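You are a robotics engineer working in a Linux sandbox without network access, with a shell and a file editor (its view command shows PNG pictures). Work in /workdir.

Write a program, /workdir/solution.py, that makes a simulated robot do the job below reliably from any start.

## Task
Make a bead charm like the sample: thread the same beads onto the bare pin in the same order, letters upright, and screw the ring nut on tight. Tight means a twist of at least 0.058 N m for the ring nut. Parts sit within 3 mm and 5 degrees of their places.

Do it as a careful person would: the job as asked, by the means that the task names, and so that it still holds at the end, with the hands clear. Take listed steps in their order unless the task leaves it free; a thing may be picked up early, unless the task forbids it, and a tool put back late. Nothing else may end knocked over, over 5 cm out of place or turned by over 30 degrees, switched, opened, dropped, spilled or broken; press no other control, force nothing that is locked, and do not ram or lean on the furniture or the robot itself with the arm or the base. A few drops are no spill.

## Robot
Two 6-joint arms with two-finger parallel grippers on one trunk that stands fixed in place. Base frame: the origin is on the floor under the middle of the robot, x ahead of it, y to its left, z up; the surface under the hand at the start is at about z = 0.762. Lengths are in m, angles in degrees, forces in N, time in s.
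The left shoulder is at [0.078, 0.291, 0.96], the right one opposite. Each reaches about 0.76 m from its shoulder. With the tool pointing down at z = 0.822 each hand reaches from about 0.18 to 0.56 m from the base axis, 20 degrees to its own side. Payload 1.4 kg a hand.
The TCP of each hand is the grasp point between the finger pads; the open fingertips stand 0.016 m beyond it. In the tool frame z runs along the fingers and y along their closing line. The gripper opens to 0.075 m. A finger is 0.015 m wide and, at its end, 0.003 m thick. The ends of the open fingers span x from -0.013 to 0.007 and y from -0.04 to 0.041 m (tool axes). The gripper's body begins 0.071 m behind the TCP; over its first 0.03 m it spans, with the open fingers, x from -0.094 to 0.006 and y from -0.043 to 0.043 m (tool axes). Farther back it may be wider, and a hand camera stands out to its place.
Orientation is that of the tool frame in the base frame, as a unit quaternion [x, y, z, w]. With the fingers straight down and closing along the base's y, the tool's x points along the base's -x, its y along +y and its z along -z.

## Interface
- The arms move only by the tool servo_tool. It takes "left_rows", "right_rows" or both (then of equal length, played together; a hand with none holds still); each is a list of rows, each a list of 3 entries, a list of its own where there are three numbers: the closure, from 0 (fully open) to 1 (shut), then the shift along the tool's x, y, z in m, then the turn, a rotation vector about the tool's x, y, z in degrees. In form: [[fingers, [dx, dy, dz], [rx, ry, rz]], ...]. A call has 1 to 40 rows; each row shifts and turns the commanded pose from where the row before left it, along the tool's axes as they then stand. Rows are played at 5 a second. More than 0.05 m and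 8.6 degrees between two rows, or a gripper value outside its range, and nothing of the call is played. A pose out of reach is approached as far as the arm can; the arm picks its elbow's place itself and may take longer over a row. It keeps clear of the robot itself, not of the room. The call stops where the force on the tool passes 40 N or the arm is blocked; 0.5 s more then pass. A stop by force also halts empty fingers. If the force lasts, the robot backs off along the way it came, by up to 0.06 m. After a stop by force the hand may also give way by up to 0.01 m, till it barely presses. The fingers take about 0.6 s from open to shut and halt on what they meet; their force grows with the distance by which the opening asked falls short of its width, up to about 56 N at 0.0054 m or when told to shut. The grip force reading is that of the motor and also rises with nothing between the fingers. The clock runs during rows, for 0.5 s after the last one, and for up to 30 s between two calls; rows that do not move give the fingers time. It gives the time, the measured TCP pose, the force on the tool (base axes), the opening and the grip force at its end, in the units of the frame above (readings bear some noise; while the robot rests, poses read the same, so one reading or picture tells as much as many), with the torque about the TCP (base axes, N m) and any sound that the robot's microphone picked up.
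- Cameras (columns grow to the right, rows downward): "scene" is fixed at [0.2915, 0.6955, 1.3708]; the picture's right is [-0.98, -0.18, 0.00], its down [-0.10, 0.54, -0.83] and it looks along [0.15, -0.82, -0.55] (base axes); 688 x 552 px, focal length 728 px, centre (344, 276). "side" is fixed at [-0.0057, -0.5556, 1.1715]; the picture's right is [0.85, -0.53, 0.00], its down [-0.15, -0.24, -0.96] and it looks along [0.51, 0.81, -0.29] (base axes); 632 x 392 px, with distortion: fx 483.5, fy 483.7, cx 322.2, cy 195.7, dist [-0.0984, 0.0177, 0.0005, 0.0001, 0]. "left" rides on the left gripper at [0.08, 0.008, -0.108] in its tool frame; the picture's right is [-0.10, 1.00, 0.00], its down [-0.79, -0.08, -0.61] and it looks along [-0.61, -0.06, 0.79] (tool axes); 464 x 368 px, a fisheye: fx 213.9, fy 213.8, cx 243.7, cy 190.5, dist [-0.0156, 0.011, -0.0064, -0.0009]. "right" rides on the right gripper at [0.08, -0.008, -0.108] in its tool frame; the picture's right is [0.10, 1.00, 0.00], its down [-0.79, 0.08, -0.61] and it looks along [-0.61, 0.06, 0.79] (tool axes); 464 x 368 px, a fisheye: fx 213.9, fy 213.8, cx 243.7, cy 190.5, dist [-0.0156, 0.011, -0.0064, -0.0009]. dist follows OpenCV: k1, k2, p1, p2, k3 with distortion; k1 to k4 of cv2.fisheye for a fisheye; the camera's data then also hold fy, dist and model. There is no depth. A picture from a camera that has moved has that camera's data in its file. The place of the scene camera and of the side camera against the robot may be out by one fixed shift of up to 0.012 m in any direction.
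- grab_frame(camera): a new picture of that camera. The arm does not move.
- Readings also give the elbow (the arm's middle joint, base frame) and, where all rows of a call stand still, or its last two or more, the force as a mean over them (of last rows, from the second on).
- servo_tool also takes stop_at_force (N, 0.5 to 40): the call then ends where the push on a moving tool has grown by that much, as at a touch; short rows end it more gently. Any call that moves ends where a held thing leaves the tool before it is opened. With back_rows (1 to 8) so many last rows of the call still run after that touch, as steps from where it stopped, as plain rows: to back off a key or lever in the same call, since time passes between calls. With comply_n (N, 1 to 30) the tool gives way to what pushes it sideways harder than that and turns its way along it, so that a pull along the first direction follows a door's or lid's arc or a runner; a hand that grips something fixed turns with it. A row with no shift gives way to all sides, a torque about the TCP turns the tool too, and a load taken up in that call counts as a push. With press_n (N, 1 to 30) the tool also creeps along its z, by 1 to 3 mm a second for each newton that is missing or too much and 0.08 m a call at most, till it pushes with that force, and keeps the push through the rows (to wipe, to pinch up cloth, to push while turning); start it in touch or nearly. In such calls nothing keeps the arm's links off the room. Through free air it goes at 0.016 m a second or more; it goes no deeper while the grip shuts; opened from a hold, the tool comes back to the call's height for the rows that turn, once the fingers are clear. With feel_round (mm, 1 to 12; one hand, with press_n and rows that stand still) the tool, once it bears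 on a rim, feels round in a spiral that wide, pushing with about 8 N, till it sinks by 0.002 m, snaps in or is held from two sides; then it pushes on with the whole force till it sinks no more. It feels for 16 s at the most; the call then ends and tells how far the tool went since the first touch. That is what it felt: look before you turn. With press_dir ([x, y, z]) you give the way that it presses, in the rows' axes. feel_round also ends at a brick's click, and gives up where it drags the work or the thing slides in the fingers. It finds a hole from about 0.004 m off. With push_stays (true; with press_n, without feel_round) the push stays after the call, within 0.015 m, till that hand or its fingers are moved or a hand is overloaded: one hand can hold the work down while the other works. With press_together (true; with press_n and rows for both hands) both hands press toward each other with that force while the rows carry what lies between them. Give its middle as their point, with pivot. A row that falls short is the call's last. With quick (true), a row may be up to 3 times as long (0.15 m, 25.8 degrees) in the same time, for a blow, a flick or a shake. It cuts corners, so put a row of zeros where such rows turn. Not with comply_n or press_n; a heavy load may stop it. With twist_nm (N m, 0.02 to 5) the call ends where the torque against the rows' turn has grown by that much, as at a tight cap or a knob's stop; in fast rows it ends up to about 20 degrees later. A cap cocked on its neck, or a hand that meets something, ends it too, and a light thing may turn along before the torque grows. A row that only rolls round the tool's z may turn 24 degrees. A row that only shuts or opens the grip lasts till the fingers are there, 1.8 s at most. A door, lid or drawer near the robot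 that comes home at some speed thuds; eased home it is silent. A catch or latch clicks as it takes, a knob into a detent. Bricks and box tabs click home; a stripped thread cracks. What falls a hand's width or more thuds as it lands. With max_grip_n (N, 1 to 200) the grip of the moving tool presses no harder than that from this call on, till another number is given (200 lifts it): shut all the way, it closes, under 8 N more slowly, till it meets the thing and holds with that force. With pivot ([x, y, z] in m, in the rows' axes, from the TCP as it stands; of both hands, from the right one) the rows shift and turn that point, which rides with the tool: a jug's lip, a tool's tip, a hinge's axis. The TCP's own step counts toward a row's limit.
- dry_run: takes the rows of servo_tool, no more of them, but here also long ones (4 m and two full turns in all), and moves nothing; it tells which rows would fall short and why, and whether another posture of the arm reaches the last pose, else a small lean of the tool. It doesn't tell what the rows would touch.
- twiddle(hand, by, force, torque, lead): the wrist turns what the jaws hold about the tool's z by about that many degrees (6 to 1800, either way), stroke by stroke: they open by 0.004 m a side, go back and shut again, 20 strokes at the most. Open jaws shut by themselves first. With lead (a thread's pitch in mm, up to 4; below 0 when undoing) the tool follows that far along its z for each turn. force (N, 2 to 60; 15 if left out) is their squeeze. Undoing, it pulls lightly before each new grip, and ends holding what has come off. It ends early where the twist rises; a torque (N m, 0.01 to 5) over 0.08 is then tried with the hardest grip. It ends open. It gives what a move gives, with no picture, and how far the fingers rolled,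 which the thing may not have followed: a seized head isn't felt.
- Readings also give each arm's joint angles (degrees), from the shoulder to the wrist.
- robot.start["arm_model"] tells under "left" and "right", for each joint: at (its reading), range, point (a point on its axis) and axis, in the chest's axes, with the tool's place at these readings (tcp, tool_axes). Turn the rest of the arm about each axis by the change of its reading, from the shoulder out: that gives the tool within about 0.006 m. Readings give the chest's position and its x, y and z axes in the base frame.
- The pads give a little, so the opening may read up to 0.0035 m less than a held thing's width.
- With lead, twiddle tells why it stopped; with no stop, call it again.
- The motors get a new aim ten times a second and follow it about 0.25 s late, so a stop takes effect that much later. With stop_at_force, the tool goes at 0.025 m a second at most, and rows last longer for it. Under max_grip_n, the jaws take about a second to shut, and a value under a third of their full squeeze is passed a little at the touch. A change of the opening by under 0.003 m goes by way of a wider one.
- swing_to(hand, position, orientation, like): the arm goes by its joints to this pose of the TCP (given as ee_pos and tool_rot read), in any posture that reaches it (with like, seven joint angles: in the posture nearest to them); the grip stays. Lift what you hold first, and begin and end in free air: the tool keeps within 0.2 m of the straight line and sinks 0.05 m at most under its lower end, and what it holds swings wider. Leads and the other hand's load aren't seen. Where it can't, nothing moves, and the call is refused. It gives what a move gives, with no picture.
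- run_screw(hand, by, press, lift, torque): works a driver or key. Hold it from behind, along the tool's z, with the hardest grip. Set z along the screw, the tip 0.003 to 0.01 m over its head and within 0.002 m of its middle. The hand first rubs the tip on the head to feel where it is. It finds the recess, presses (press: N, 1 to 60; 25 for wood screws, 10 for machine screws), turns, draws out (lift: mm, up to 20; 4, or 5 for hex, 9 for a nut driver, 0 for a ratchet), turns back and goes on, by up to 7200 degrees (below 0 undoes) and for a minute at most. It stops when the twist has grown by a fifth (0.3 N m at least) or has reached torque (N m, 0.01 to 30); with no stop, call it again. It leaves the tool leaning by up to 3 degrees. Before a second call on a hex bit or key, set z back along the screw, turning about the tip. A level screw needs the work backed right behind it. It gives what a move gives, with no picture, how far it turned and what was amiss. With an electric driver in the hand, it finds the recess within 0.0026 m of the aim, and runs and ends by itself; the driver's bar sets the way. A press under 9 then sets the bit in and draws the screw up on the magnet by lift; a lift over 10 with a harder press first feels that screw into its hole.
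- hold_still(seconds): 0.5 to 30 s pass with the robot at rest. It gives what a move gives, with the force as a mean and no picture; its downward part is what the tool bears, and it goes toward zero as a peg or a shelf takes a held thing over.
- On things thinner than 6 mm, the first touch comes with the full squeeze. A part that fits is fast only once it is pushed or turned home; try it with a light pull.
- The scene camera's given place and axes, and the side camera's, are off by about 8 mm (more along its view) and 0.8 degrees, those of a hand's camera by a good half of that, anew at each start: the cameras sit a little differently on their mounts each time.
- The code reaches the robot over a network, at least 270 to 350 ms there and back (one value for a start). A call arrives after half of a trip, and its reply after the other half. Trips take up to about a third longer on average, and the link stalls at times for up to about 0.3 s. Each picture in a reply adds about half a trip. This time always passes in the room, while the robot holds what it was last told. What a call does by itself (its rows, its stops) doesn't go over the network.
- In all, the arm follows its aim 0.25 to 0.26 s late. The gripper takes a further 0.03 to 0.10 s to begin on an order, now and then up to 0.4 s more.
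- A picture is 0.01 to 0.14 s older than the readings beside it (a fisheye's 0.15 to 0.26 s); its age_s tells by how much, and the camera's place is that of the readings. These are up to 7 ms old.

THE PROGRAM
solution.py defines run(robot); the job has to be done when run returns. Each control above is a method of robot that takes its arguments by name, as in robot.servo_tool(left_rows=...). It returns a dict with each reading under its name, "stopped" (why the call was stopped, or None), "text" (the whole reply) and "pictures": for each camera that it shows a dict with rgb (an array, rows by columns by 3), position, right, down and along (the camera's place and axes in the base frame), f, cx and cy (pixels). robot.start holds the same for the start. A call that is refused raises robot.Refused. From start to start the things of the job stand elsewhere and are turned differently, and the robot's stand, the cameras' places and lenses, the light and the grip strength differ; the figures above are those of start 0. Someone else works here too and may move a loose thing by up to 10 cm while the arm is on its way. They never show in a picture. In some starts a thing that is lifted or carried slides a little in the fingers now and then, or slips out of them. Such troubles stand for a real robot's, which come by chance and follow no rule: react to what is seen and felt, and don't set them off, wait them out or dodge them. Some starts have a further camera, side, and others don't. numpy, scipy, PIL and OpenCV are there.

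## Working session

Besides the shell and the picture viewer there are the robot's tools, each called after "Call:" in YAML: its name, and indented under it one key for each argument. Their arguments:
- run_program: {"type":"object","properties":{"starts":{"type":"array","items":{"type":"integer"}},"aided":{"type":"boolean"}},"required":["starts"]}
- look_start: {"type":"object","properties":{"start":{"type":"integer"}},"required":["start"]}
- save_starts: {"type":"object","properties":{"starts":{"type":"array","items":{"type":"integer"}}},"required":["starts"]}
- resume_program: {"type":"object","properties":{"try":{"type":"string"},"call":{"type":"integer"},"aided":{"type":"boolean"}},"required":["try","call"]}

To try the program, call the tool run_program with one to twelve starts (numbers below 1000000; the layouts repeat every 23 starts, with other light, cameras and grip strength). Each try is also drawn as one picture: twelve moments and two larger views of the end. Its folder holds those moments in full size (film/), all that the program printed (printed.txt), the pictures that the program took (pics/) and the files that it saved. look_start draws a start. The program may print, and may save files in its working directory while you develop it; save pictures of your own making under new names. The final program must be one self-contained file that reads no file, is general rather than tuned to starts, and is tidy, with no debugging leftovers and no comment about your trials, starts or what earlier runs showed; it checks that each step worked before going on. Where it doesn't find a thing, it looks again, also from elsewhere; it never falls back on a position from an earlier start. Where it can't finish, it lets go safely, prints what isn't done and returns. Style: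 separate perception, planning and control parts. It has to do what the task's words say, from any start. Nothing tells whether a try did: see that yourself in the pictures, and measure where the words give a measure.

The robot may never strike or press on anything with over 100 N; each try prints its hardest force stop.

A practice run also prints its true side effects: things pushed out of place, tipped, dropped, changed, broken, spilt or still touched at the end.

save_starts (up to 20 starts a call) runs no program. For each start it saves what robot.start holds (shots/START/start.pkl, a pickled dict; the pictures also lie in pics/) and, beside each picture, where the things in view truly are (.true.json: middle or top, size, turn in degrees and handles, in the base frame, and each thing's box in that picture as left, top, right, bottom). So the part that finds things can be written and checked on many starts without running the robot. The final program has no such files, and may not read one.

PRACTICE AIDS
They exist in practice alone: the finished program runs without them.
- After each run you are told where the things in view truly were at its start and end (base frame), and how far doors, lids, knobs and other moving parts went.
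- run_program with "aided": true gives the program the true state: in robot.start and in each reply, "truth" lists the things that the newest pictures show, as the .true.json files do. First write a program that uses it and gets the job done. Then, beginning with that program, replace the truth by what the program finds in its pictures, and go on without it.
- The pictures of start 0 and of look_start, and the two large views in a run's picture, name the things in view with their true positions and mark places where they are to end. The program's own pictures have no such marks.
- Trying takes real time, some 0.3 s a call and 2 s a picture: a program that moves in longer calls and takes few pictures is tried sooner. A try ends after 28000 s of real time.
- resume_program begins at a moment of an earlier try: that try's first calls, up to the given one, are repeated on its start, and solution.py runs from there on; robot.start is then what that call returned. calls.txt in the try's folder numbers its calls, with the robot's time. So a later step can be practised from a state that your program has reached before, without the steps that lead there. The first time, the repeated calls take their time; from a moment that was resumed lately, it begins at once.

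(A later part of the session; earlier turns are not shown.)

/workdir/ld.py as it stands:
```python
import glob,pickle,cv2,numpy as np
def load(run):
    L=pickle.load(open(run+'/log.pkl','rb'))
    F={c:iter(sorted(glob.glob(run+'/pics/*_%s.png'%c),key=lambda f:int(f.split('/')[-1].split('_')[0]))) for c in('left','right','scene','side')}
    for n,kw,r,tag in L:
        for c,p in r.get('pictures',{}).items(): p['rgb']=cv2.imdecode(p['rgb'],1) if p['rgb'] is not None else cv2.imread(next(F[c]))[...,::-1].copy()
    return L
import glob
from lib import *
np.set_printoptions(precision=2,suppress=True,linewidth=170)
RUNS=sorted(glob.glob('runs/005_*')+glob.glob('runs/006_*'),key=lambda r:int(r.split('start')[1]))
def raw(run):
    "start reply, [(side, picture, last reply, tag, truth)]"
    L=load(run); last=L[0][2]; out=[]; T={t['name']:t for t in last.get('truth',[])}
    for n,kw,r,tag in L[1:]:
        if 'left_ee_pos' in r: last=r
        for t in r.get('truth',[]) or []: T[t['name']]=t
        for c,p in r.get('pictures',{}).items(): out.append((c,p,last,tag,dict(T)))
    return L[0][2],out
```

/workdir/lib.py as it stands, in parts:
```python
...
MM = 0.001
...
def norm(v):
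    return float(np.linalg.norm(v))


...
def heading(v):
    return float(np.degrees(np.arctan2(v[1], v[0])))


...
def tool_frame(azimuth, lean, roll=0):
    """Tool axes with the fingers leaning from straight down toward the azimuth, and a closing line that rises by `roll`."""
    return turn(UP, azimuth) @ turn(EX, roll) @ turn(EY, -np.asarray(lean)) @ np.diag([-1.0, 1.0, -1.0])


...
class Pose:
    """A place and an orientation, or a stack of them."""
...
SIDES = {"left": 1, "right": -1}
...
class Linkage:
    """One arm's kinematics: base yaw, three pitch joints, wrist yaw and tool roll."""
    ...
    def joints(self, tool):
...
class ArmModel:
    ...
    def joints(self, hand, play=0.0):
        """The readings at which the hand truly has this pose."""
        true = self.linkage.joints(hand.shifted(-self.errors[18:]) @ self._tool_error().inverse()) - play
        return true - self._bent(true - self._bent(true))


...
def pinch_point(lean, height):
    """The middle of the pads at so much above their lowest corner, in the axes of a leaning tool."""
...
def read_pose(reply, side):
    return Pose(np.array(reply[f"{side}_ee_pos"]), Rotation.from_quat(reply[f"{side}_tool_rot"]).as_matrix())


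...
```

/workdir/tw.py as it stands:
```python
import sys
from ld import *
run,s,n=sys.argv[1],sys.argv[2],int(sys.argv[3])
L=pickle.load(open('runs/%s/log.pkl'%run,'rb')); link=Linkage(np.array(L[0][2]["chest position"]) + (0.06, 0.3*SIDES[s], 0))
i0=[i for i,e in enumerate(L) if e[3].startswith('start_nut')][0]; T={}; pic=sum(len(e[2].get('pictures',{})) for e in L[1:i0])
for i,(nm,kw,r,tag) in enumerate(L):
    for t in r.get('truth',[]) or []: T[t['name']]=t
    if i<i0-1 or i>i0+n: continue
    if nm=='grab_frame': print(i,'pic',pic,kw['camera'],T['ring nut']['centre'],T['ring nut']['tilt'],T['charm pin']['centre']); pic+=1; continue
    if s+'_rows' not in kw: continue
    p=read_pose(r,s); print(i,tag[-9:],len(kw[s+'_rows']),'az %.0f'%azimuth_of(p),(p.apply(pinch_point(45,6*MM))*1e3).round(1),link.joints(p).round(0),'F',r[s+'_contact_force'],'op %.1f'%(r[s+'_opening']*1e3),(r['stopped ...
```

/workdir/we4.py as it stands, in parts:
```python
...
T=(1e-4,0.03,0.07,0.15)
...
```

```bash
cd /workdir; for r in 027_start2 027_start3 027_start6 027_start7 027_start12 ; do echo "### $r"; grep -c 'twist by' runs/$r/notes.txt; grep -A2 '^ range' runs/$r/notes.txt | head -2 | tr '\n' ' '; echo;  grep -E 'twist by|ring az' runs/$r/notes.txt | tail -14 | cut -c1-90; done; ls runs/027_start2
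```

```text
### 027_start2
20
 range -50.0,106.0   twist by 45 end -14 op 3.60 3.60 F 25.40  
  ring az 106 guess 141+-30 ring 140 / 139 z 943.89 944.00 B 0.73
  twist by 40 end 70 op 12.40 0.10 F 30.80 d): the held thing left the tool; the comm
  ring az 106 guess 70+-0 ring 70 / 136 z 943.10 944.00 B 0.81
  ring az 70 guess 70+-0 ring 70 / 136 z 943.10 944.00 B 0.05
  twist by 40 end 61 op 19.00 19.50 F 12.30 ): the torque grew by the amount asked; th
  ring az 106 guess 131+-30 ring 134 / 133 z 942.77 944.00 B 0.64
  twist by 40 end 68 op 10.80 18.00 F 16.40 
  ring az 106 guess 126+-30 ring 127 / 127 z 943.33 944.00 B 0.62
  twist by 40 end 65 op 7.50 9.30 F 15.70 
  ring az 106 guess 85+-30 ring 111 / 110 z 943.98 944.00 B 0.73
  twist by 40 end 66 op 3.80 12.40 F 15.30 
  ring az 106 guess 98+-30 ring 106 / 104 z 943.18 944.00 B 0.80
  twist by 40 end 66 op 3.50 10.20 F 13.70 
  ring az 106 guess 90+-30 ring 106 / 103 z 943.86 944.00 B 0.75
### 027_start3
15
 range -48.0,104.0   twist by 45 end -15 op 3.60 3.60 F 25.40  
  ring az 104 guess 133+-0 ring 133 / 131 z 947.56 946.00 B 0.76
  twist by 151 end -48 op 3.40 3.40 F 15.10 
  ring az 104 guess 132+-0 ring 132 / 131 z 947.44 945.00 B 0.72
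  twist by 152 end -48 op 3.90 3.70 F 14.70 
  ring az 104 guess 133+-0 ring 133 / 130 z 947.14 945.00 B 0.74
  twist by 152 end -48 op 3.60 3.60 F 15.30 
  ring az 104 guess 133+-0 ring 133 / 130 z 946.86 944.00 B 0.76
  twist by 151 end -15 op 3.40 3.40 F 26.10 d): the torque grew by the amount asked; t
  ring az 104 guess 165+-0 ring 165 / 164 z 946.71 944.00 B 0.65
  ring az -15 guess 165+-0 ring 165 / 164 z 945.41 944.00 B 0.85
  twist by 33 end -36 op 3.60 4.40 F 14.50 d): the torque grew by the amount asked; t
  ring az 104 guess 147+-0 ring 147 / 148 z 946.05 944.00 B 0.71
  twist by 40 end 64 op 15.90 20.20 F 12.80 
  ring az 104 guess 144+-30 ring 144 / 143 z 946.36 944.00 B 0.63
### 027_start6
17
 range -108.0,44.0   twist by 45 end -74 op 3.80 3.30 F 26.80  
  ring az 44 guess 72+-0 ring 72 / 73 z 945.28 945.00 B 0.88
  twist by 152 end -108 op 3.50 3.50 F 13.10 
  ring az 44 guess 72+-0 ring 72 / 73 z 944.66 944.00 B 0.87
  twist by 152 end -101 op 3.70 5.30 F 9.40 ): the torque grew by the amount asked; th
  ring az 44 guess 85+-0 ring 85 / 87 z 944.48 944.00 B 0.90
  twist by 40 end 10 op 15.10 0.30 F 0.40 ): the held thing left the tool; the comma
  ring az 44 guess 10+-0 ring 10 / 87 z 944.63 944.00 B 0.87
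  ring az 10 guess 10+-0 ring 10 / 87 z 944.63 944.00 B 0.08
  twist by 40 end -30 op 20.00 18.50 F 12.80 
  ring az 44 guess 32+-30 ring 87 / 89 z 944.44 944.00 B 0.87
  twist by 40 end 5 op 14.10 19.80 F 13.50 
  ring az 44 guess 78+-30 ring 77 / 79 z 944.32 944.00 B 0.85
  twist by 40 end 4 op 12.30 18.20 F 12.10 
  ring az 44 guess 64+-30 ring 76 / 77 z 944.33 944.00 B 0.88
### 027_start7
15
 range -106.0,54.0   twist by 45 end -76 op 2.70 2.70 F 22.80  
  twist by 160 end -105 op 3.90 3.90 F 12.00 
  ring az 54 guess 76+-0 ring 76 / 73 z 946.39 946.00 B 0.89
  twist by 160 end -105 op 3.80 3.80 F 12.90 
  ring az 54 guess 76+-0 ring 76 / 73 z 945.97 945.00 B 0.86
  twist by 160 end -105 op 3.70 3.70 F 11.90 
  ring az 54 guess 75+-0 ring 75 / 74 z 945.55 945.00 B 0.84
  twist by 160 end -106 op 3.60 3.60 F 12.50 
  ring az 54 guess 74+-0 ring 74 / 73 z 945.20 944.00 B 0.87
  twist by 160 end -93 op 3.80 4.20 F 10.30 ): the torque grew by the amount asked; th
  ring az 54 guess 90+-0 ring 90 / 91 z 945.00 944.00 B 0.83
  twist by 40 end 15 op 12.80 17.90 F 14.20 
  ring az 54 guess 73+-30 ring 85 / 84 z 944.88 944.00 B 0.83
  twist by 40 end 15 op 11.90 18.60 F 15.90 
  ring az 54 guess 78+-30 ring 78 / 78 z 944.93 944.00 B 0.82
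### 027_start12
18
 range -105.0,51.0   twist by 45 end -73 op 3.30 3.30 F 25.30  
  twist by 156 end -105 op 3.70 3.70 F 14.10 
  ring az 51 guess 76+-0 ring 76 / 77 z 945.30 944.00 B 0.89
  twist by 156 end -104 op 3.60 5.50 F 15.20 
  ring az 51 guess 83+-0 ring 83 / 87 z 945.08 944.00 B 0.89
  twist by 155 end 42 op 12.90 13.70 F 12.00 : the torque grew by the amount asked; the
  ring az 51 guess 79+-30 ring 80 / 82 z 944.86 944.00 B 0.89
  twist by 40 end 12 op 11.60 18.40 F 16.20 
  ring az 51 guess 73+-30 ring 74 / 76 z 944.86 944.00 B 0.88
  twist by 40 end 14 op 9.60 10.30 F 27.60 ): the torque grew by the amount asked; th
  ring az 51 guess 37+-30 ring 42 / 43 z 944.89 944.00 B 0.89
  twist by 40 end 11 op 4.00 10.30 F 14.70 
  ring az 51 guess 35+-30 ring 40 / 41 z 944.96 944.00 B 0.88
  twist by 40 end 10 op 3.60 10.50 F 13.90 
  ring az 51 guess 35+-30 ring 40 / 41 z 944.89 944.00 B 0.87
calls.txt
data.pkl
film
film.png
log.pkl
notes.txt
pics
printed.txt
solution.py
```

```bash
cd /workdir; cat runs/027_start2/printed.txt | head -40 | cut -c1-400; python tw.py 027_start3 right 400 | tail -48 | cut -c1-190
```

```text
The charm is made and its nut is tight.
644 tighten 1 az 104 [464.4 -97.1 950.7] [ 14.  41.  59.  81. -47. -90.] F [7.4, 1.0, 0.8] op 39.8 
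645 tighten 5 az 104 [465.3 -97.2 951.6] [ 14.  41.  59.  81. -47. -90.] F [1.0, 0.6, -0.1] op 3.4 
646 tighten 38 az -47 [ 460.4 -105.1  949. ] [38. 40. 59. 81. 45. 83.] F [-3.9, -4.5, 1.0] op 3.4 
647 tighten 3 az -47 [ 460.5 -104.7  949.1] [38. 41. 58. 81. 45. 83.] F [-0.4, -0.7, 0.4] op 39.7 
648 face_ring 24 az 105 [463.9 -95.4 953.4] [ 14.  40.  59.  81. -47. -91.] F [-6.3, -0.8, -1.2] op 39.7 
649 pic 251 right [0.46, -0.095, 0.945] 0 [0.46, -0.095, 0.855]
650 tighten 1 az 105 [464.8 -95.2 951.8] [ 14.  41.  59.  81. -47. -91.] F [-5.9, 0.0, -1.3] op 39.7 
651 tighten 1 az 104 [465.8 -97.2 951.7] [ 14.  41.  59.  81. -47. -91.] F [-8.1, -0.6, -2.3] op 39.7 
652 tighten 5 az 104 [466.2 -96.5 949.3] [ 14.  41.  58.  81. -47. -91.] F [-0.7, -0.1, 1.0] op 3.9 
653 tighten 38 az -47 [ 460.3 -105.   947.1] [38. 41. 58. 82. 44. 83.] F [-4.9, -4.5, 1.1] op 3.7 
654 tighten 3 az -48 [ 460.4 -105.2  947.5] [38. 42. 57. 83. 45. 84.] F [-3.7, -3.9, -1.6] op 39.8 
655 face_ring 24 az 105 [462.9 -96.4 951.7] [ 14.  41.  58.  82. -46. -90.] F [-7.7, 0.1, -2.9] op 39.8 
656 pic 252 right [0.46, -0.095, 0.945] 0 [0.46, -0.095, 0.855]
657 tighten 1 az 105 [465.7 -95.7 951.9] [ 14.  42.  57.  82. -46. -90.] F [-8.7, -1.0, -2.7] op 39.8 
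658 tighten 1 az 105 [466.6 -97.4 952.1] [ 14.  41.  57.  82. -46. -91.] F [-0.9, -0.2, 0.5] op 39.8 
659 tighten 1 az 105 [464.9 -97.3 948.5] [ 14.  41.  58.  82. -46. -91.] F [-4.2, 1.1, 0.2] op 39.8 
660 tighten 1 az 105 [464.7 -96.6 950.4] [ 14.  41.  58.  82. -46. -91.] F [10.1, 0.7, 1.6] op 39.8 
661 tighten 5 az 105 [464.8 -96.7 950.7] [ 14.  41.  58.  82. -46. -91.] F [4.3, 0.5, 0.2] op 3.6 
662 tighten 39 az -47 [ 462.1 -104.9  948.3] [38. 41. 58. 81. 44. 82.] F [-1.9, -3.4, 0.2] op 3.6 
663 tighten 3 az -47 [ 462.2 -105.4  948.5] [38. 41. 58. 82. 45. 83.] F [-1.6, -1.6, -0.1] op 39.6 
664 face_ring 24 az 104 [464.3 -96.  953.7] [ 14.  40.  59.  81. -46. -90.] F [-6.0, 0.0, -1.4] op 39.6 
665 pic 253 right [0.46, -0.095, 0.944] 0 [0.46, -0.095, 0.855]
666 tighten 1 az 105 [464.7 -96.5 951.3] [ 14.  41.  58.  81. -46. -90.] F [-1.6, 0.5, -0.2] op 39.6 
667 tighten 5 az 104 [464.8 -96.8 949.8] [ 14.  41.  58.  81. -46. -90.] F [-2.7, 1.1, -0.7] op 3.4 
668 tighten 38 az -14 [ 463.2 -102.9  942.7] [36. 21. 92. 40. 33. 39.] F [2.0, 2.0, 1.4] op 3.4 hand): the torque grew by the amount asked; t
669 tighten 3 az -14 [ 463.3 -103.   942.6] [36. 21. 92. 40. 33. 39.] F [0.6, 1.3, 0.8] op 40.5 
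670 face_ring 19 az 105 [463.1 -97.  951.4] [ 14.  41.  58.  82. -46. -91.] F [-2.0, 0.0, -0.2] op 40.5 
671 pic 254 right [0.46, -0.095, 0.944] 0 [0.46, -0.095, 0.855]
672 face_ring 19 az -13 [ 461.1 -105.4  942.4] [35. 20. 93. 39. 33. 38.] F [0.2, -1.3, 0.2] op 40.5 
673 pic 255 right [0.46, -0.095, 0.944] 0 [0.46, -0.095, 0.855]
674 tighten 1 az -13 [ 464.  -102.5  943.7] [36. 21. 91. 40. 34. 38.] F [-3.2, -4.7, -1.1] op 40.5 
675 tighten 5 az -13 [ 464.1 -102.7  944. ] [36. 20. 92. 39. 34. 38.] F [0.0, -0.9, -0.4] op 3.6 
676 tighten 22 az -34 [ 461.8 -103.3  947.5] [38. 33. 71. 66. 43. 66.] F [2.9, 3.3, 2.6] op 4.4 hand): the torque grew by the amount asked; t
677 tighten 3 az -35 [ 462.  -103.3  947.4] [38. 33. 70. 67. 43. 66.] F [0.6, 1.1, 0.5] op 40.2 
678 face_ring 23 az 105 [462.5 -95.3 951.2] [ 14.  40.  60.  80. -47. -90.] F [-9.5, -1.1, -2.4] op 40.2 
679 pic 256 right [0.46, -0.095, 0.944] 0 [0.46, -0.095, 0.855]
680 tighten 1 az 104 [466.3 -96.5 948.4] [ 14.  41.  59.  80. -47. -91.] F [5.4, 0.4, 2.0] op 40.2 
681 tighten 5 az 105 [465.8 -97.4 946.8] [ 14.  41.  59.  80. -47. -91.] F [-1.2, -0.3, -0.1] op 15.9 
682 tighten 25 az 66 [464.1 -98.1 940. ] [ 18.  17.  99.  31. -32. -38.] F [3.8, 0.0, 0.6] op 20.2 
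683 tighten 3 az 66 [465.7 -97.4 940.6] [ 18.  17.  99.  30. -32. -38.] F [4.9, -0.8, 0.5] op 40.1 
684 face_ring 8 az 104 [465.6 -97.9 950.5] [ 14.  41.  59.  81. -46. -90.] F [-9.3, -0.8, -3.3] op 40.1 
685 pic 257 right [0.46, -0.095, 0.944] 0 [0.46, -0.095, 0.855]
686 tighten 3 az 104 [464.  -98.1 998.2] [ 14.  34.  59.  80. -46. -90.] F [6.1, 1.3, 1.6] op 40.1 
687 m/look_at 19 az -2 [ 272.4 -327.  1020.2] [ -7. -15. 105.  76.  -1.  -5.] F [2.5, 0.9, 2.2] op 40.1 
689 pic 258 left [0.46, -0.095, 0.944] 0 [0.46, -0.095, 0.855]
691 m/look_at 9 az 31 [ 406.3 -127.6  909.9] [ 26.   0. 125.  13.  -2.  -5.] F [1.7, 0.6, 1.8] op 74.9 
692 pic 259 right [0.46, -0.095, 0.944] 0 [0.46, -0.095, 0.855]
693  9 az -3 [ 267.6 -326.3 1018.9] [ -6. -15. 105.  77.   0.  -3.] F [0.2, 1.7, -4.8] op 74.9 
```

```bash
cd /workdir; python tw.py 027_start8 right 22 | cut -c1-150; python tw.py 027_start21 left 60 | cut -c1-150 | tail -32; python tw.py 027_start21 right 60 | cut -c1-150 | tail -32
```

```text
501 pic 204 left [0.511, 0.005, 0.949] 0 [0.51, 0.005, 0.855]
503 start_nut 15 az -14 [507.5  16.4 965.8] [44. 36. 69. 38. 40. 48.] F [-5.5, -7.1, -2.5] op 3.2 
504 start_nut 4 az -14 [508.3  17.3 968.4] [44. 36. 68. 39. 39. 48.] F [-3.3, -4.7, -1.5] op 40.4 
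505 face_ring 10 az 33 [509.7  18.5 973.8] [35. 25. 85. 18.  1.  3.] F [3.1, 3.0, 0.3] op 40.4 
506 pic 205 right [0.51, 0.005, 0.949] 0 [0.51, 0.005, 0.855]
507 face_ring 11 az 95 [509.   12.5 967.3] [ 25.  52.  37.  69. -43. -62.] F [-13.2, -2.3, -2.9] op 40.4 
508 pic 206 right [0.51, 0.005, 0.949] 0 [0.51, 0.005, 0.855]
509 tighten 1 az 96 [513.   13.9 970.4] [ 25.  53.  35.  70. -43. -63.] F [1.0, 1.6, 0.4] op 40.4 
510 tighten 1 az 96 [509.4  12.5 961.3] [ 25.  53.  35.  70. -43. -63.] F [4.7, 2.9, 2.8] op 40.4 
511 tighten 1 az 96 [515.7  14.3 977.2] [ 25.  53.  33.  70. -43. -63.] F [5.7, 2.5, 2.7] op 40.4 
512 tighten 1 az 96 [508.7  12.3 957.5] [ 25.  54.  35.  71. -43. -63.] F [-10.5, -3.3, -3.8] op 40.4 
513 tighten 1 az 96 [513.4  13.1 968.6] [ 25.  53.  34.  70. -43. -63.] F [3.1, 2.2, -0.7] op 40.4 
514 tighten 1 az 96 [510.1  11.7 956.9] [ 25.  54.  35.  70. -43. -63.] F [6.3, 2.8, 3.1] op 40.4 
515 tighten 1 az 96 [513.7  13.2 968.4] [ 25.  53.  34.  70. -43. -63.] F [-4.6, -1.2, -3.1] op 40.4 
516 tighten 5 az 96 [511.8  12.5 972.5] [ 25.  53.  34.  71. -43. -63.] F [-5.4, -2.6, -2.5] op 3.7 
517 tighten 32 az -30 [511.1  13.6 979.3] [45. 51. 36. 70. 44. 69.] F [-4.7, -6.5, -2.3] op 3.7 
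518 tighten 3 az -30 [510.   12.6 976. ] [45. 52. 35. 71. 44. 69.] F [-2.1, -2.9, -0.5] op 40.4 
519 face_ring 21 az 96 [505.9  11.7 957.1] [ 25.  53.  37.  70. -42. -63.] F [-12.2, -3.9, -4.2] op 40.4 
520 pic 207 right [0.332, 0.01, 0.773] 98 [0.424, 0.008, 0.786]
521 tighten 1 az 95 [512.3  14.4 970.8] [ 25.  53.  33.  71. -42. -63.] F [-7.6, -2.8, -2.7] op 40.4 
522 tighten 1 az 95 [512.   14.4 960.7] [ 25.  54.  35.  70. -43. -62.] F [-10.6, -3.6, -3.5] op 40.4 
523 tighten 1 az 96 [511.1  14.2 965. ] [ 25.  54.  33.  71. -43. -63.] F [7.4, 2.4, 0.4] op 40.4 
524 tighten 1 az 95 [516.6  15.  987.5] [ 25.  53.  30.  71. -43. -63.] F [-11.4, -3.7, -3.5] op 40.4 
699 pic 267 left [0.51, 0.005, 0.948] 0 [0.51, 0.005, 0.855]
700 tighten 1 az 26 [515.4  15.8 947.5] [-41.  53.  37.  71. -40. -59.] F [-0.1, 0.5, 0.3] op 39.4 
701 tighten 1 az 26 [518.3  13.1 946.8] [-41.  54.  35.  72. -40. -59.] F [5.2, -5.4, 3.1] op 39.4 
702 tighten 1 az 26 [518.5  15.1 945. ] [-41.  54.  36.  71. -40. -59.] F [-0.4, 1.0, -1.4] op 39.4 
703 tighten 1 az 26 [517.4  14.  945.1] [-41.  54.  36.  71. -40. -59.] F [3.1, -2.4, 0.3] op 39.4 
704 tighten 1 az 26 [514.9  16.4 944.7] [-41.  53.  39.  70. -40. -59.] F [8.3, -7.9, 2.1] op 39.4 
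705 tighten 1 az 26 [514.7  16.1 944.6] [-41.  53.  38.  70. -40. -59.] F [-0.7, 0.6, -2.5] op 39.4 
706 tighten 1 az 26 [517.   15.7 949.6] [-41.  53.  37.  71. -40. -59.] F [-2.0, 3.4, -3.0] op 39.4 
707 tighten 5 az 26 [517.   14.2 951.4] [-41.  53.  37.  71. -40. -59.] F [1.5, -1.7, 1.5] op 4.7 nd): the held thing left the tool; the comman
708 tighten 30 az -90 [504.2  16.1 939.7] [-23.  58.  29.  79.  42.  59.] F [1.9, -1.5, 0.2] op 3.4 
709 tighten 3 az -90 [507.5  14.  946.5] [-23.  56.  32.  76.  42.  59.] F [-0.6, 0.9, 0.0] op 39.6 
710 face_ring 19 az 26 [519.7  16.5 963. ] [-41.  53.  33.  73. -40. -59.] F [-0.9, 1.9, -0.5] op 39.6 
711 pic 268 left [0.51, 0.005, 0.948] 0 [0.51, 0.005, 0.855]
712 tighten 1 az 26 [513.4  18.  940.6] [-41.  56.  33.  74. -41. -59.] F [-5.0, 5.3, -2.7] op 39.6 
713 tighten 1 az 26 [516.5  13.8 945.1] [-41.  57.  30.  75. -40. -59.] F [6.5, -6.7, 2.6] op 39.6 
714 tighten 1 az 26 [513.9  15.3 939.3] [-41.  56.  34.  74. -40. -59.] F [8.0, -7.6, 1.8] op 39.6 
715 tighten 1 az 26 [514.4  16.3 945.4] [-41.  55.  34.  74. -40. -59.] F [6.8, -7.4, 1.6] op 39.6 
716 tighten 5 az 26 [513.7  16.5 948.5] [-41.  54.  34.  73. -41. -59.] F [5.1, -4.8, 1.2] op 4.0 
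717 tighten 30 az -90 [508.1  14.7 946.4] [-23.  56.  31.  76.  41.  58.] F [9.2, -2.7, 1.0] op 3.9 
718 tighten 3 az -90 [512.6  10.3 954.8] [-23.  54.  34.  73.  42.  58.] F [-1.1, -0.2, -0.3] op 39.7 
719 face_ring 19 az 26 [519.2  15.5 960.8] [-41.  53.  34.  72. -40. -59.] F [0.3, 0.4, 2.2] op 39.7 
720 pic 269 left [0.357, 0.131, 0.778] 92 [0.429, 0.073, 0.781]
721 tighten 1 az 26 [515.5  17.7 944.9] [-41.  54.  36.  72. -40. -59.] F [-1.0, 1.5, 0.3] op 39.7 
722 tighten 1 az 26 [514.4  17.7 943.1] [-41.  55.  35.  73. -41. -59.] F [3.5, -4.1, 1.4] op 39.7 
723 tighten 1 az 26 [516.4  15.2 946.5] [-41.  56.  32.  74. -41. -59.] F [-7.8, 9.8, -3.5] op 39.7 
724 tighten 1 az 26 [515.8  15.7 944.1] [-41.  55.  35.  73. -41. -59.] F [0.4, -0.9, -0.5] op 39.7 
725 tighten 1 az 26 [516.8  15.1 950.9] [-41.  55.  33.  74. -41. -59.] F [-0.2, 0.8, -1.7] op 39.7 
726 tighten 1 az 26 [514.4  16.6 947.6] [-41.  54.  35.  73. -41. -59.] F [-7.3, 9.0, -3.8] op 39.7 
727 tighten 1 az 26 [516.1  16.6 949.5] [-41.  54.  34.  73. -41. -59.] F [0.6, -0.7, 0.8] op 39.7 
728 tighten 5 az 26 [517.9  15.1 948.1] [-41.  56.  32.  74. -41. -59.] F [-0.4, -0.5, -1.0] op 0.1 
729 tighten 30 az -90 [508.2   9.6 950.8] [-23.  52.  38.  71.  42.  58.] F [7.3, -3.5, 2.6] op 0.1 
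730 tighten 3 az -90 [507.1  10.4 948.7] [-23.  53.  37.  72.  42.  58.] F [0.2, -0.3, 0.9] op 39.9 
669 pic 262 right [0.511, 0.003, 0.949] 1 [0.51, 0.004, 0.855]
670 start_nut 10 az -3 [ 289.9 -312.7 1020.8] [ -2. -14. 105.  73.   1.  -0.] F [-0.2, 0.1, -3.7] op 74.6 
674 pic 263 left [0.51, 0.005, 0.949] 0 [0.51, 0.005, 0.855]
676 pic 264 left [0.51, 0.005, 0.949] 0 [0.51, 0.005, 0.855]
685 pic 265 left [0.51, 0.005, 0.949] 0 [0.51, 0.005, 0.855]
687 pic 266 left [0.51, 0.005, 0.949] 0 [0.51, 0.005, 0.855]
699 pic 267 left [0.51, 0.005, 0.948] 0 [0.51, 0.005, 0.855]
711 pic 268 left [0.51, 0.005, 0.948] 0 [0.51, 0.005, 0.855]
720 pic 269 left [0.357, 0.131, 0.778] 92 [0.429, 0.073, 0.781]
```

```bash
cd /workdir; cat > rg.py <<'E'
from lib import *
for pin in [(0.51,0.005),(0.51,0.05),(0.46,-0.095),(0.46,0.0),(0.41,0.0)]:
  for side in (1,-1):
    L=Linkage(np.array([0.06,0.3*side,0.96])); ring=np.r_[pin,0.955]
    out=[]
    for lean in (35,40,45,50,55,60,65,70,80):
        az=np.round(heading(ring-L.base))+np.arange(-90,91,1)
        R=tool_frame(az,lean); q=L.joints(Pose(ring-R@pinch_point(lean,6*MM),R))
        lim=np.minimum(q-L.LIMITS[:,0],L.LIMITS[:,1]-q).min(-1)
        out.append('%d:%d/%d/%d'%(lean,*[((q[:,2]>e)&(lim>5)).sum() for e in (35,45,55)]))
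    print(pin,side,' '.join(out))
E
python rg.py; python - <<'E'
import json,glob,collections
S={}
for s in range(23):
    for f in glob.glob('/workdir/shots/%d/pics/*scene*.true.json'%s):
        d=json.load(open(f)); d=d if isinstance(d,list) else d.get('things',d)
        for t in d:
            if t['name']=='charm pin': S[s]=t['centre'][:2]
print(S)
E
```

```text
(0.51, 0.005) 1 35:97/83/58 40:112/102/86 45:122/113/101 50:128/122/112 55:133/128/119 60:137/132/125 65:140/135/130 70:142/138/133 80:145/143/140
(0.51, 0.005) -1 35:91/75/47 40:107/97/80 45:118/109/97 50:125/119/109 55:131/125/117 60:135/129/123 65:138/133/127 70:140/137/131 80:144/142/139
(0.51, 0.05) 1 35:123/111/92 40:131/121/108 45:137/129/119 50:141/135/125 55:145/139/131 60:145/141/135 65:147/143/137 70:147/145/139 80:147/146/143
(0.51, 0.05) -1 35:49/0/0 40:81/67/40 45:98/88/73 50:109/101/90 55:117/111/101 60:123/118/111 65:129/124/117 70:133/129/123 80:140/137/134
(0.46, -0.095) 1 35:64/40/0 40:90/77/55 45:104/95/80 50:114/107/96 55:122/116/106 60:127/122/114 65:132/127/120 70:135/131/126 80:142/139/136
(0.46, -0.095) -1 35:157/157/157 40:158/158/158 45:157/157/157 50:157/157/157 55:156/156/156 60:155/155/155 65:153/153/153 70:151/151/151 80:147/147/147
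(0.46, 0.0) 1 35:136/125/109 40:141/133/121 45:144/139/129 50:146/143/133 55:147/145/137 60:148/147/141 65:149/148/143 70:148/148/143 80:147/147/145
(0.46, 0.0) -1 35:136/125/109 40:141/133/121 45:144/139/129 50:146/143/133 55:147/145/137 60:148/147/141 65:149/148/143 70:148/148/143 80:147/147/145
(0.41, 0.0) 1 35:154/154/146 40:154/154/150 45:155/155/154 50:155/155/154 55:154/154/154 60:154/154/154 65:152/152/152 70:150/150/150 80:146/146/146
(0.41, 0.0) -1 35:154/154/146 40:154/154/150 45:155/155/154 50:155/155/154 55:154/154/154 60:154/154/154 65:152/152/152 70:150/150/150 80:146/146/146
{0: [0.46, 0.055], 1: [0.46, 0.055], 2: [0.46, -0.095], 3: [0.46, -0.095], 4: [0.41, 0.055], 5: [0.46, 0.005], 6: [0.46, 0.055], 7: [0.46, 0.105], 8: [0.51, 0.005], 10: [0.46, -0.045], 12: [0.46, 0.105], 13: [0.46, -0.045], 14: [0.51, -0.045], 16: [0.41, 0.055], 17: [0.46, -0.045], 18: [0.46, -0.095], 19: [0.46, -0.095], 20: [0.46, -0.045], 22: [0.41, 0.055]}
```

```bash
cd /workdir; cat > el.py <<'E'
from ld import *
import glob
A=[];B=[]
for f in sorted(glob.glob('runs/02[67]_*/log.pkl')):
    L=pickle.load(open(f,'rb')); last={s:read_pose(L[0][2],s) for s in SIDES}
    for nm,kw,r,tag in L[1:]:
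        if nm!='servo_tool': continue
        for s in SIDES:
            p=read_pose(r,s); link=Linkage(np.array(L[0][2]["chest position"]) + (0.06, 0.3*SIDES[s], 0))
            rows=kw.get(s+'_rows')
            if rows and not r['stopped'] and p.p[2]>0.80:
                sh=np.sum([x[1] for x in rows],0); tn=np.abs([x[2] for x in rows]).sum(); q=link.joints(p)
                if tn<1e-6 and norm(sh)<1e-7: B.append((q[2],norm(p.p-last[s].p)*1e3))
                elif len(rows)==1 and norm(sh)<0.02: A.append((q[2],norm(p.p-last[s].p-last[s].R@sh)*1e3,norm(p.p-last[s].p)*1e3))
            last[s]=p
A=np.array(A);B=np.array(B)
for lo,hi in zip([20,32,36,40,45,50,55,60,70,90],[32,36,40,45,50,55,60,70,90,180]):
    a=A[(A[:,0]>lo)&(A[:,0]<=hi)]; b=B[(B[:,0]>lo)&(B[:,0]<=hi)]
    print(lo,hi,'nudge n',len(a),np.percentile(a[:,2],[50,90]).round(1) if len(a) else '','still n',len(b),np.percentile(b[:,1],[50,90]).round(1) if len(b) else '')
E
python el.py
```

```text
20 32 nudge n 88 [0.  0.1] still n 31 [3.9 6.2]
32 36 nudge n 60 [ 3.9 15.2] still n 36 [2.3 5.6]
36 40 nudge n 51 [ 3.8 12. ] still n 49 [1.4 4.3]
40 45 nudge n 129 [1.6 6.7] still n 49 [1.1 2.6]
45 50 nudge n 227 [2.5 6.7] still n 31 [1.1 5.7]
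50 55 nudge n 667 [2.6 6.3] still n 168 [1. 3.]
55 60 nudge n 145 [2.2 5.1] still n 85 [0.9 2.1]
60 70 nudge n 1270 [1.4 5.1] still n 305 [0.5 2.2]
70 90 nudge n 1301 [1.2 4.9] still n 240 [0.5 1.9]
90 180 nudge n 1104 [1.5 5.4] still n 374 [0.5 1.9]
```

```bash
cd /workdir; cat runs/02[4567]_*/notes.txt | grep 'ring az' | awk '{split($5,g,"\\+-"); if($NF>0.25){d=($7-$9+450)%180-90; if(d<0)d=-d; n[g[2]]++; if(d>12){b[g[2]]++; if(g[2]>0)print}}} END{for(k in n)print k,n[k],b[k]+0}'; for r in 15 17 22 21; do echo "## $r"; grep -E 'twist by|ring az' runs/027_start$r/notes.txt | tail -12 | cut -c1-90; done
```

```text
  ring az 9 guess 120+-30 ring 69 / 56 z 948.99 948.00 B 0.86
  ring az 44 guess 5+-30 ring 71 / 85 z 944.75 944.00 B 0.85
  ring az 44 guess 8+-30 ring 71 / 85 z 944.78 944.00 B 0.86
  ring az 105 guess 65+-30 ring 49 / 164 z 945.67 944.00 B 0.85
0 520 10
30 89 4
90 29 0
## 15
  twist by 148 end -102 op 3.60 3.60 F 15.00 
  ring az 46 guess 79+-0 ring 79 / 81 z 945.68 945.00 B 0.89
  twist by 148 end -102 op 3.40 3.50 F 15.30 
  ring az 46 guess 78+-0 ring 78 / 81 z 945.25 945.00 B 0.90
  twist by 148 end -102 op 3.80 3.80 F 13.60 
  ring az 46 guess 79+-0 ring 79 / 81 z 944.93 944.00 B 0.90
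  twist by 148 end -87 op 3.70 3.90 F 11.80 ): the torque grew by the amount asked; th
  ring az 46 guess 94+-0 ring 94 / 98 z 944.70 944.00 B 0.89
  twist by 40 end 7 op 16.30 20.10 F 13.00 
  ring az 46 guess 84+-30 ring 85 / 88 z 944.40 944.00 B 0.88
  twist by 40 end 7 op 14.50 18.70 F 12.40 
  ring az 46 guess 70+-30 ring 79 / 83 z 944.29 944.00 B 0.87
## 17
  ring az 112 guess 146+-30 ring 146 / 147 z 946.43 944.00 B 0.81
  twist by 40 end 88 op 12.20 0.00 F 0.10 d): the held thing left the tool; the comm
  ring az 112 guess 88+-0 ring 88 / 146 z 946.06 944.00 B 0.82
  ring az 88 guess 88+-0 ring 88 / 146 z 946.06 944.00 B 0.02
  twist by 40 end 49 op 16.60 20.50 F 12.70 
  ring az 112 guess 139+-30 ring 137 / 140 z 946.19 944.00 B 0.69
  twist by 40 end 74 op 10.90 10.30 F 31.40 
  ring az 112 guess 98+-30 ring 104 / 104 z 946.42 944.00 B 0.81
  twist by 40 end 72 op 3.70 8.10 F 16.00 
  ring az 112 guess 88+-30 ring 103 / 104 z 946.55 944.00 B 0.80
  twist by 40 end 73 op 3.70 10.90 F 15.40 
  ring az 112 guess 99+-30 ring 104 / 105 z 946.51 944.00 B 0.84
## 22
  twist by 141 end -28 op 3.40 3.40 F 11.70 
  ring az 114 guess 152+-0 ring 152 / 153 z 946.82 945.00 B 0.73
  twist by 141 end -28 op 3.60 3.60 F 12.20 
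  ring az 114 guess 153+-0 ring 153 / 153 z 946.79 945.00 B 0.64
  twist by 142 end -28 op 3.70 3.70 F 12.30 
  ring az 114 guess 153+-0 ring 153 / 153 z 946.49 944.00 B 0.72
  twist by 142 end -11 op 3.70 4.40 F 10.10 d): the torque grew by the amount asked; t
  ring az 114 guess 173+-0 ring 173 / 179 z 946.50 944.00 B 0.78
  twist by 40 end 74 op 18.80 20.60 F 13.90 
  ring az 114 guess 164+-30 ring 164 / 169 z 946.39 944.00 B 0.76
  twist by 40 end 74 op 17.70 20.50 F 12.30 
  ring az 114 guess 164+-30 ring 162 / 164 z 946.23 944.00 B 0.73
## 21
  twist by 83 end -93 op 3.80 3.40 F 14.70 
  ring az 23 guess 87+-0 ring 87 / 90 z 948.00 948.00 B 0.79
  twist by 116 end -93 op 4.70 3.40 F 15.10 
  ring az 23 guess 87+-0 ring 87 / 90 z 947.90 948.00 B 0.80
  twist by 116 end -93 op 4.00 3.90 F 8.40 
  ring az 23 guess 89+-0 ring 89 / 50 z 947.90 778.00 B 0.01
  twist by 116 end -93 op 0.10 0.10 F 46.00 
  ring az 23 guess 87+-90 ring 87 / 50 z 947.90 778.00 B 0.01
  twist by 116 end -93 op 0.10 0.10 F 33.20 
  ring az 23 guess 87+-90 ring 87 / 50 z 947.90 778.00 B 0.01
  twist by 116 end -93 op 0.10 0.10 F 34.30 
  ring az 23 guess 87+-90 ring 87 / 50 z 947.90 778.00 B 0.01
```

```bash
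cd /workdir; cat > tz.py <<'E'
import sys
from ld import *
run,s,lo,hi=sys.argv[1],sys.argv[2],int(sys.argv[3]),int(sys.argv[4])
L=pickle.load(open('runs/%s/log.pkl'%run,'rb')); link=Linkage(np.array(L[0][2]["chest position"]) + (0.06, 0.3*SIDES[s], 0)); T={}; pic=0
for i,(nm,kw,r,tag) in enumerate(L[:hi]):
    for t in r.get('truth',[]) or []: T[t['name']]=t
    if nm=='grab_frame': pic+=1
    if i<lo: continue
    if nm=='grab_frame':
        if kw['camera']==s: print(i,'pic',pic-1,T['ring nut']['centre'],T['ring nut']['tilt'],'pin',T['charm pin']['centre'],T['charm pin']['tilt'],'top',T['purple round bead']['centre'])
    elif s+'_rows' in kw:
        p=read_pose(r,s); print(i,tag[-7:],len(kw[s+'_rows']),(p.p*1e3).round(1),'el %.0f'%link.joints(p)[2],r[s+'_contact_force'],r.get('sound') or '')
E
python tz.py 027_start14 left 596 640; grep -l -i crack runs/*/calls.txt | head; python - <<'E'
import pickle,glob,re,collections
C=collections.Counter()
for f in glob.glob('/workdir/runs/02[67]_*/log.pkl'):
    for nm,kw,r,tag in pickle.load(open(f,'rb')):
        for k in r:
            if 'sound' in k: C[(str(r[k])[:50],tag[-12:])]+=1
print(C.most_common(12))
E
```

```text
596 line_up 1 [508.6 -51.8 981.6] el 45 [-5.1, 3.3, -5.8] 
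597 line_up 1 [509.1 -49.3 981.4] el 45 [-7.5, 4.9, -5.7] 
598 line_up 1 [508.5 -50.2 982.2] el 45 [0.2, 0.3, -1.4] 
599 line_up 1 [508.2 -50.5 982.3] el 45 [0.1, 0.0, -1.5] 
600 line_up 1 [508.7 -49.1 982.8] el 45 [-1.4, 0.9, -1.2] 
601 line_up 1 [508.1 -50.1 983.7] el 44 [-6.5, 4.7, -4.0] 
602 line_up 1 [509.8 -49.9 983.1] el 43 [-9.9, 7.0, -5.5] 
603 pic 240 [0.509, -0.044, 0.962] 1 pin [0.51, -0.044, 0.868] 1 top [0.509, -0.044, 0.93]
605 thread 3 [511.2 -50.9 973.7] el 44 [1.3, -0.4, 1.7] 
606 pic 242 [0.51, -0.044, 0.952] 0 pin [0.51, -0.045, 0.858] 0 top [0.51, -0.044, 0.92]
608 thread 3 [511.5 -50.5 979.2] el 43 [-1.7, 1.4, -2.7] 
609 line_up 1 [511.  -51.2 979.9] el 43 [5.5, -4.6, -0.2] 
610 line_up 1 [510.  -50.6 979.2] el 44 [8.3, -6.1, 2.5] 
611 line_up 1 [509.2 -50.  977.9] el 45 [-7.6, 5.6, -5.7] 
612 line_up 1 [509.7 -49.3 981.4] el 45 [8.5, -7.1, 2.1] 
613 line_up 1 [508.8 -50.2 979.8] el 45 [0.3, 0.1, -1.9] 
614 line_up 1 [509.7 -49.2 979.9] el 45 [4.6, -3.1, 0.5] 
615 line_up 1 [509.  -50.2 979.7] el 45 [1.0, -0.9, 0.0] 
616 pic 244 [0.509, -0.043, 0.958] 1 pin [0.509, -0.044, 0.864] 1 top [0.509, -0.043, 0.926]
618 line_up 1 [508.  -51.  980.6] el 45 [1.3, 0.7, -3.5] 
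619 line_up 1 [509.1 -49.8 980.5] el 45 [3.7, -2.3, -1.9] 
620 line_up 1 [507.3 -50.1 980.4] el 46 [0.8, 0.0, -3.5] 
621 line_up 1 [507.8 -48.5 978.8] el 47 [6.8, -6.8, 1.1] 
622 line_up 1 [507.3 -48.3 978.6] el 47 [-7.6, 6.3, -6.1] 
623 line_up 1 [506.1 -49.3 981.8] el 46 [-0.3, 0.4, -2.7] 
624 line_up 1 [506.6 -47.8 982.2] el 46 [-9.4, 6.2, -4.6] 
625 pic 246 [0.506, -0.041, 0.961] 1 pin [0.507, -0.043, 0.867] 1 top [0.506, -0.041, 0.929]
627 line_up 1 [505.8 -49.  982.4] el 45 [-2.0, 1.7, -1.1] 
628 line_up 1 [506.6 -48.2 982.1] el 45 [-6.8, 5.3, -3.0] 
629 line_up 1 [506.1 -49.6 982. ] el 45 [-1.2, 2.6, 0.0] 
630 line_up 1 [508.  -48.5 981.6] el 44 [-3.4, 3.0, -0.3] 
631 line_up 1 [508.5 -49.9 981.7] el 44 [-1.8, 1.5, 2.6] 
632 line_up 1 [508.8 -50.2 982.2] el 45 [-1.7, 0.9, 1.4] 
633 line_up 1 [508.  -50.6 982.4] el 46 [6.8, -5.3, 4.0] 
634 pic 248 [0.508, -0.043, 0.961] 0 pin [0.509, -0.043, 0.867] 0 top [0.508, -0.043, 0.929]
636 line_up 1 [509.8 -50.  981.2] el 47 [-6.9, 4.8, -1.4] 
637 line_up 1 [508.6 -51.4 982.3] el 46 [3.7, -2.6, 2.7] 
638 line_up 1 [508.7 -50.4 981.8] el 47 [4.2, -3.7, 4.1] 
639 line_up 1 [508.2 -50.3 981.6] el 49 [7.7, -6.1, 8.5] 
[]
```

```bash
cd /workdir; python tz.py 027_start14 left 578 597; python tz.py 027_start8 right 445 503 | grep -E 'pic|thread'
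```

```text
578 pick 5 [338.8   3.3 843.9] el 124 [0.1, 1.3, -3.9] 
579 pic 233 [0.341, 0.013, 0.823] 1 pin [0.51, -0.045, 0.855] 0 top [0.51, -0.045, 0.917]
580  10 [ 507.6  -50.8 1020.1] el 24 [-7.7, 4.5, -3.8] 
581 pic 234 [0.504, -0.042, 0.991] 2 pin [0.51, -0.045, 0.855] 0 top [0.51, -0.045, 0.917]
584 d/hover 3 [509.3 -53.6 997.2] el 43 [7.3, -5.5, 3.1] 
585 pic 236 [0.509, -0.046, 0.974] 1 pin [0.51, -0.045, 0.855] 0 top [0.51, -0.045, 0.917]
587 line_up 1 [509.6 -52.8 983.1] el 45 [-5.5, 3.2, -1.5] 
588 line_up 1 [510.9 -51.8 976.5] el 44 [-5.3, 4.2, -1.9] 
589 line_up 1 [511.  -53.8 984.9] el 42 [-0.8, 0.9, -1.2] 
590 line_up 1 [511.9 -53.5 973.5] el 43 [-9.6, 8.5, -3.6] 
591 line_up 1 [512.6 -53.7 971. ] el 43 [-5.4, 3.6, -4.9] 
592 line_up 1 [510.5 -53.7 972.8] el 44 [-5.2, 3.8, -5.3] 
593 line_up 1 [510.6 -51.5 981.7] el 43 [12.8, -9.0, 2.0] 
594 pic 238 [0.51, -0.045, 0.958] 0 pin [0.51, -0.045, 0.864] 0 top [0.509, -0.045, 0.926]
596 line_up 1 [508.6 -51.8 981.6] el 45 [-5.1, 3.3, -5.8] 
446 thread 3 [502.3  11.  982.2] el 92 [-3.0, -2.9, 0.3] 
447 pic 184 [0.513, 0.007, 0.953] 0 pin [0.511, 0.006, 0.855] 1 top [0.512, 0.006, 0.917]
449 thread 3 [502.6  10.1 984.2] el 91 [2.8, 2.8, -2.1] 
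454 pic 186 [0.512, 0.006, 0.958] 1 pin [0.51, 0.005, 0.855] 0 top [0.511, 0.005, 0.917]
459 pic 188 [0.51, 0.005, 0.956] 0 pin [0.51, 0.005, 0.855] 0 top [0.511, 0.005, 0.917]
463 pic 190 [0.51, 0.005, 0.957] 0 pin [0.51, 0.005, 0.855] 0 top [0.511, 0.005, 0.917]
465 thread 3 [502.3   8.  979.3] el 92 [-3.1, -1.0, 0.1] 
466 pic 192 [0.511, 0.005, 0.95] 0 pin [0.51, 0.005, 0.855] 0 top [0.511, 0.005, 0.917]
468 thread 3 [502.1   7.2 986.4] el 92 [1.0, 1.7, -1.0] 
473 pic 194 [0.512, 0.005, 0.956] 0 pin [0.51, 0.005, 0.855] 0 top [0.51, 0.005, 0.917]
482 pic 196 [0.512, 0.005, 0.957] 0 pin [0.51, 0.005, 0.855] 0 top [0.51, 0.005, 0.917]
491 pic 198 [0.512, 0.004, 0.956] 0 pin [0.51, 0.005, 0.855] 0 top [0.51, 0.005, 0.917]
497 pic 200 [0.512, 0.005, 0.956] 0 pin [0.51, 0.005, 0.855] 0 top [0.51, 0.005, 0.917]
499 thread 3 [500.   10.5 978.1] el 92 [-0.6, -0.7, 2.7] 
500 pic 202 [0.511, 0.005, 0.949] 0 pin [0.51, 0.005, 0.855] 0 top [0.511, 0.005, 0.917]
```

```bash
cd /workdir; cat wn2.py; cat ld.py; cat ed.py
```

```text
from wn import *
def fit_top(view,middle,reach,cut):
    sc=Scene(); sc.stack=[BEADS[i] for i in (0,3,10,9,8,7,1,5)]; sc.tip=sc.gauge.add_landmark(middle+0.0185*UP,np.ones(3)); return sc.see_tip(view,sc.tip.place,reach)-0.0185*UP
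    m=track(view,BEADS[5],Pose(middle),reach,1)
    if cut is not None:
        c=view.project(m.pose.p-cut*MM*UP); up=view.project(m.pose.p+MM*UP)-view.project(m.pose.p)
        mask=(np.dstack(np.indices(view.clear.shape)[::-1])-c)@up>0
        patch=Patch(view,m.pose.p,ROUND.radius+4*MM,'purple',usable=mask)
        for _ in range(2):
            patch.tighten(m); m=patch.refine(BEADS[5],m.pose,2*MM,1)
    return on_sight_line(view,m.pose.p,middle,1)
CUTS=(0,)
def ev(s):
    run='runs/026_start%s'%s; R=list(recs(run,[len(BEADS)])); out=[]; off=(0.936-0.9175)*UP; tips={}
    for d,b,v,shot in R[:4]:
        if d['pin']['tilt']>0: continue
        true=np.array(d['truth']['centre'])-np.r_[d['pin']['centre'][:2],PIN_TIP_Z]; Z=turn(UP,-azimuth_of(shot.hand)); row=[]
        for cut in CUTS:
            if (d['back'],cut) not in tips: tips[d['back'],cut]=fit_top(b,d['tip']-off,4*MM,cut)+off
            seen=fit_top(shot.view,d['aim']-off,5*MM,cut)+off
            w=Watch(b,tips[d['back'],cut],d['aim'],True,True); ins=w.measure(v,shot,seen,RING_NUT,P(d['inside']))
            row.append(Z@(shot.hand.apply(ins.p)-w.aim-true)*1e3)
        out.append(row)
    return np.array(out)
if __name__=='__main__':
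    from multiprocessing import Pool
    S=(0,1,2,4,5,7,8,9,11,13,15,19)
    with Pool(2) as p: E=p.map(ev,S)
    for s,e in zip(S,E): print(s,len(e),' | '.join(str(x.round(1)) for x in e.mean(0)))
    E=np.vstack(E); print(E.mean(0),E.std(0))
import glob,pickle,cv2,numpy as np
def load(run):
    L=pickle.load(open(run+'/log.pkl','rb'))
    F={c:iter(sorted(glob.glob(run+'/pics/*_%s.png'%c),key=lambda f:int(f.split('/')[-1].split('_')[0]))) for c in('left','right','scene','side')}
    for n,kw,r,tag in L:
        for c,p in r.get('pictures',{}).items(): p['rgb']=cv2.imdecode(p['rgb'],1) if p['rgb'] is not None else cv2.imread(next(F[c]))[...,::-1].copy()
    return L
import glob
from lib import *
np.set_printoptions(precision=2,suppress=True,linewidth=170)
RUNS=sorted(glob.glob('runs/005_*')+glob.glob('runs/006_*'),key=lambda r:int(r.split('start')[1]))
def raw(run):
    "start reply, [(side, picture, last reply, tag, truth)]"
    L=load(run); last=L[0][2]; out=[]; T={t['name']:t for t in last.get('truth',[])}
    for n,kw,r,tag in L[1:]:
        if 'left_ee_pos' in r: last=r
        for t in r.get('truth',[]) or []: T[t['name']]=t
        for c,p in r.get('pictures',{}).items(): out.append((c,p,last,tag,dict(T)))
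    return L[0][2],out
def _p(path): return path if '/' in path else '/workdir/src/'+path+('' if path.endswith('.py') else '.py')
def sub(path, a, b, n=1):
    path=_p(path); s=open(path).read(); assert s.count(a)>=1, (path,a); open(path,'w').write(s.replace(a,b) if n==0 else s.replace(a,b,n))
def between(path, a, b, new):
    path=_p(path); s=open(path).read(); i=s.index(a); j=s.index(b,i) if b else len(s); open(path,'w').write(s[:i]+new+s[j:])
```

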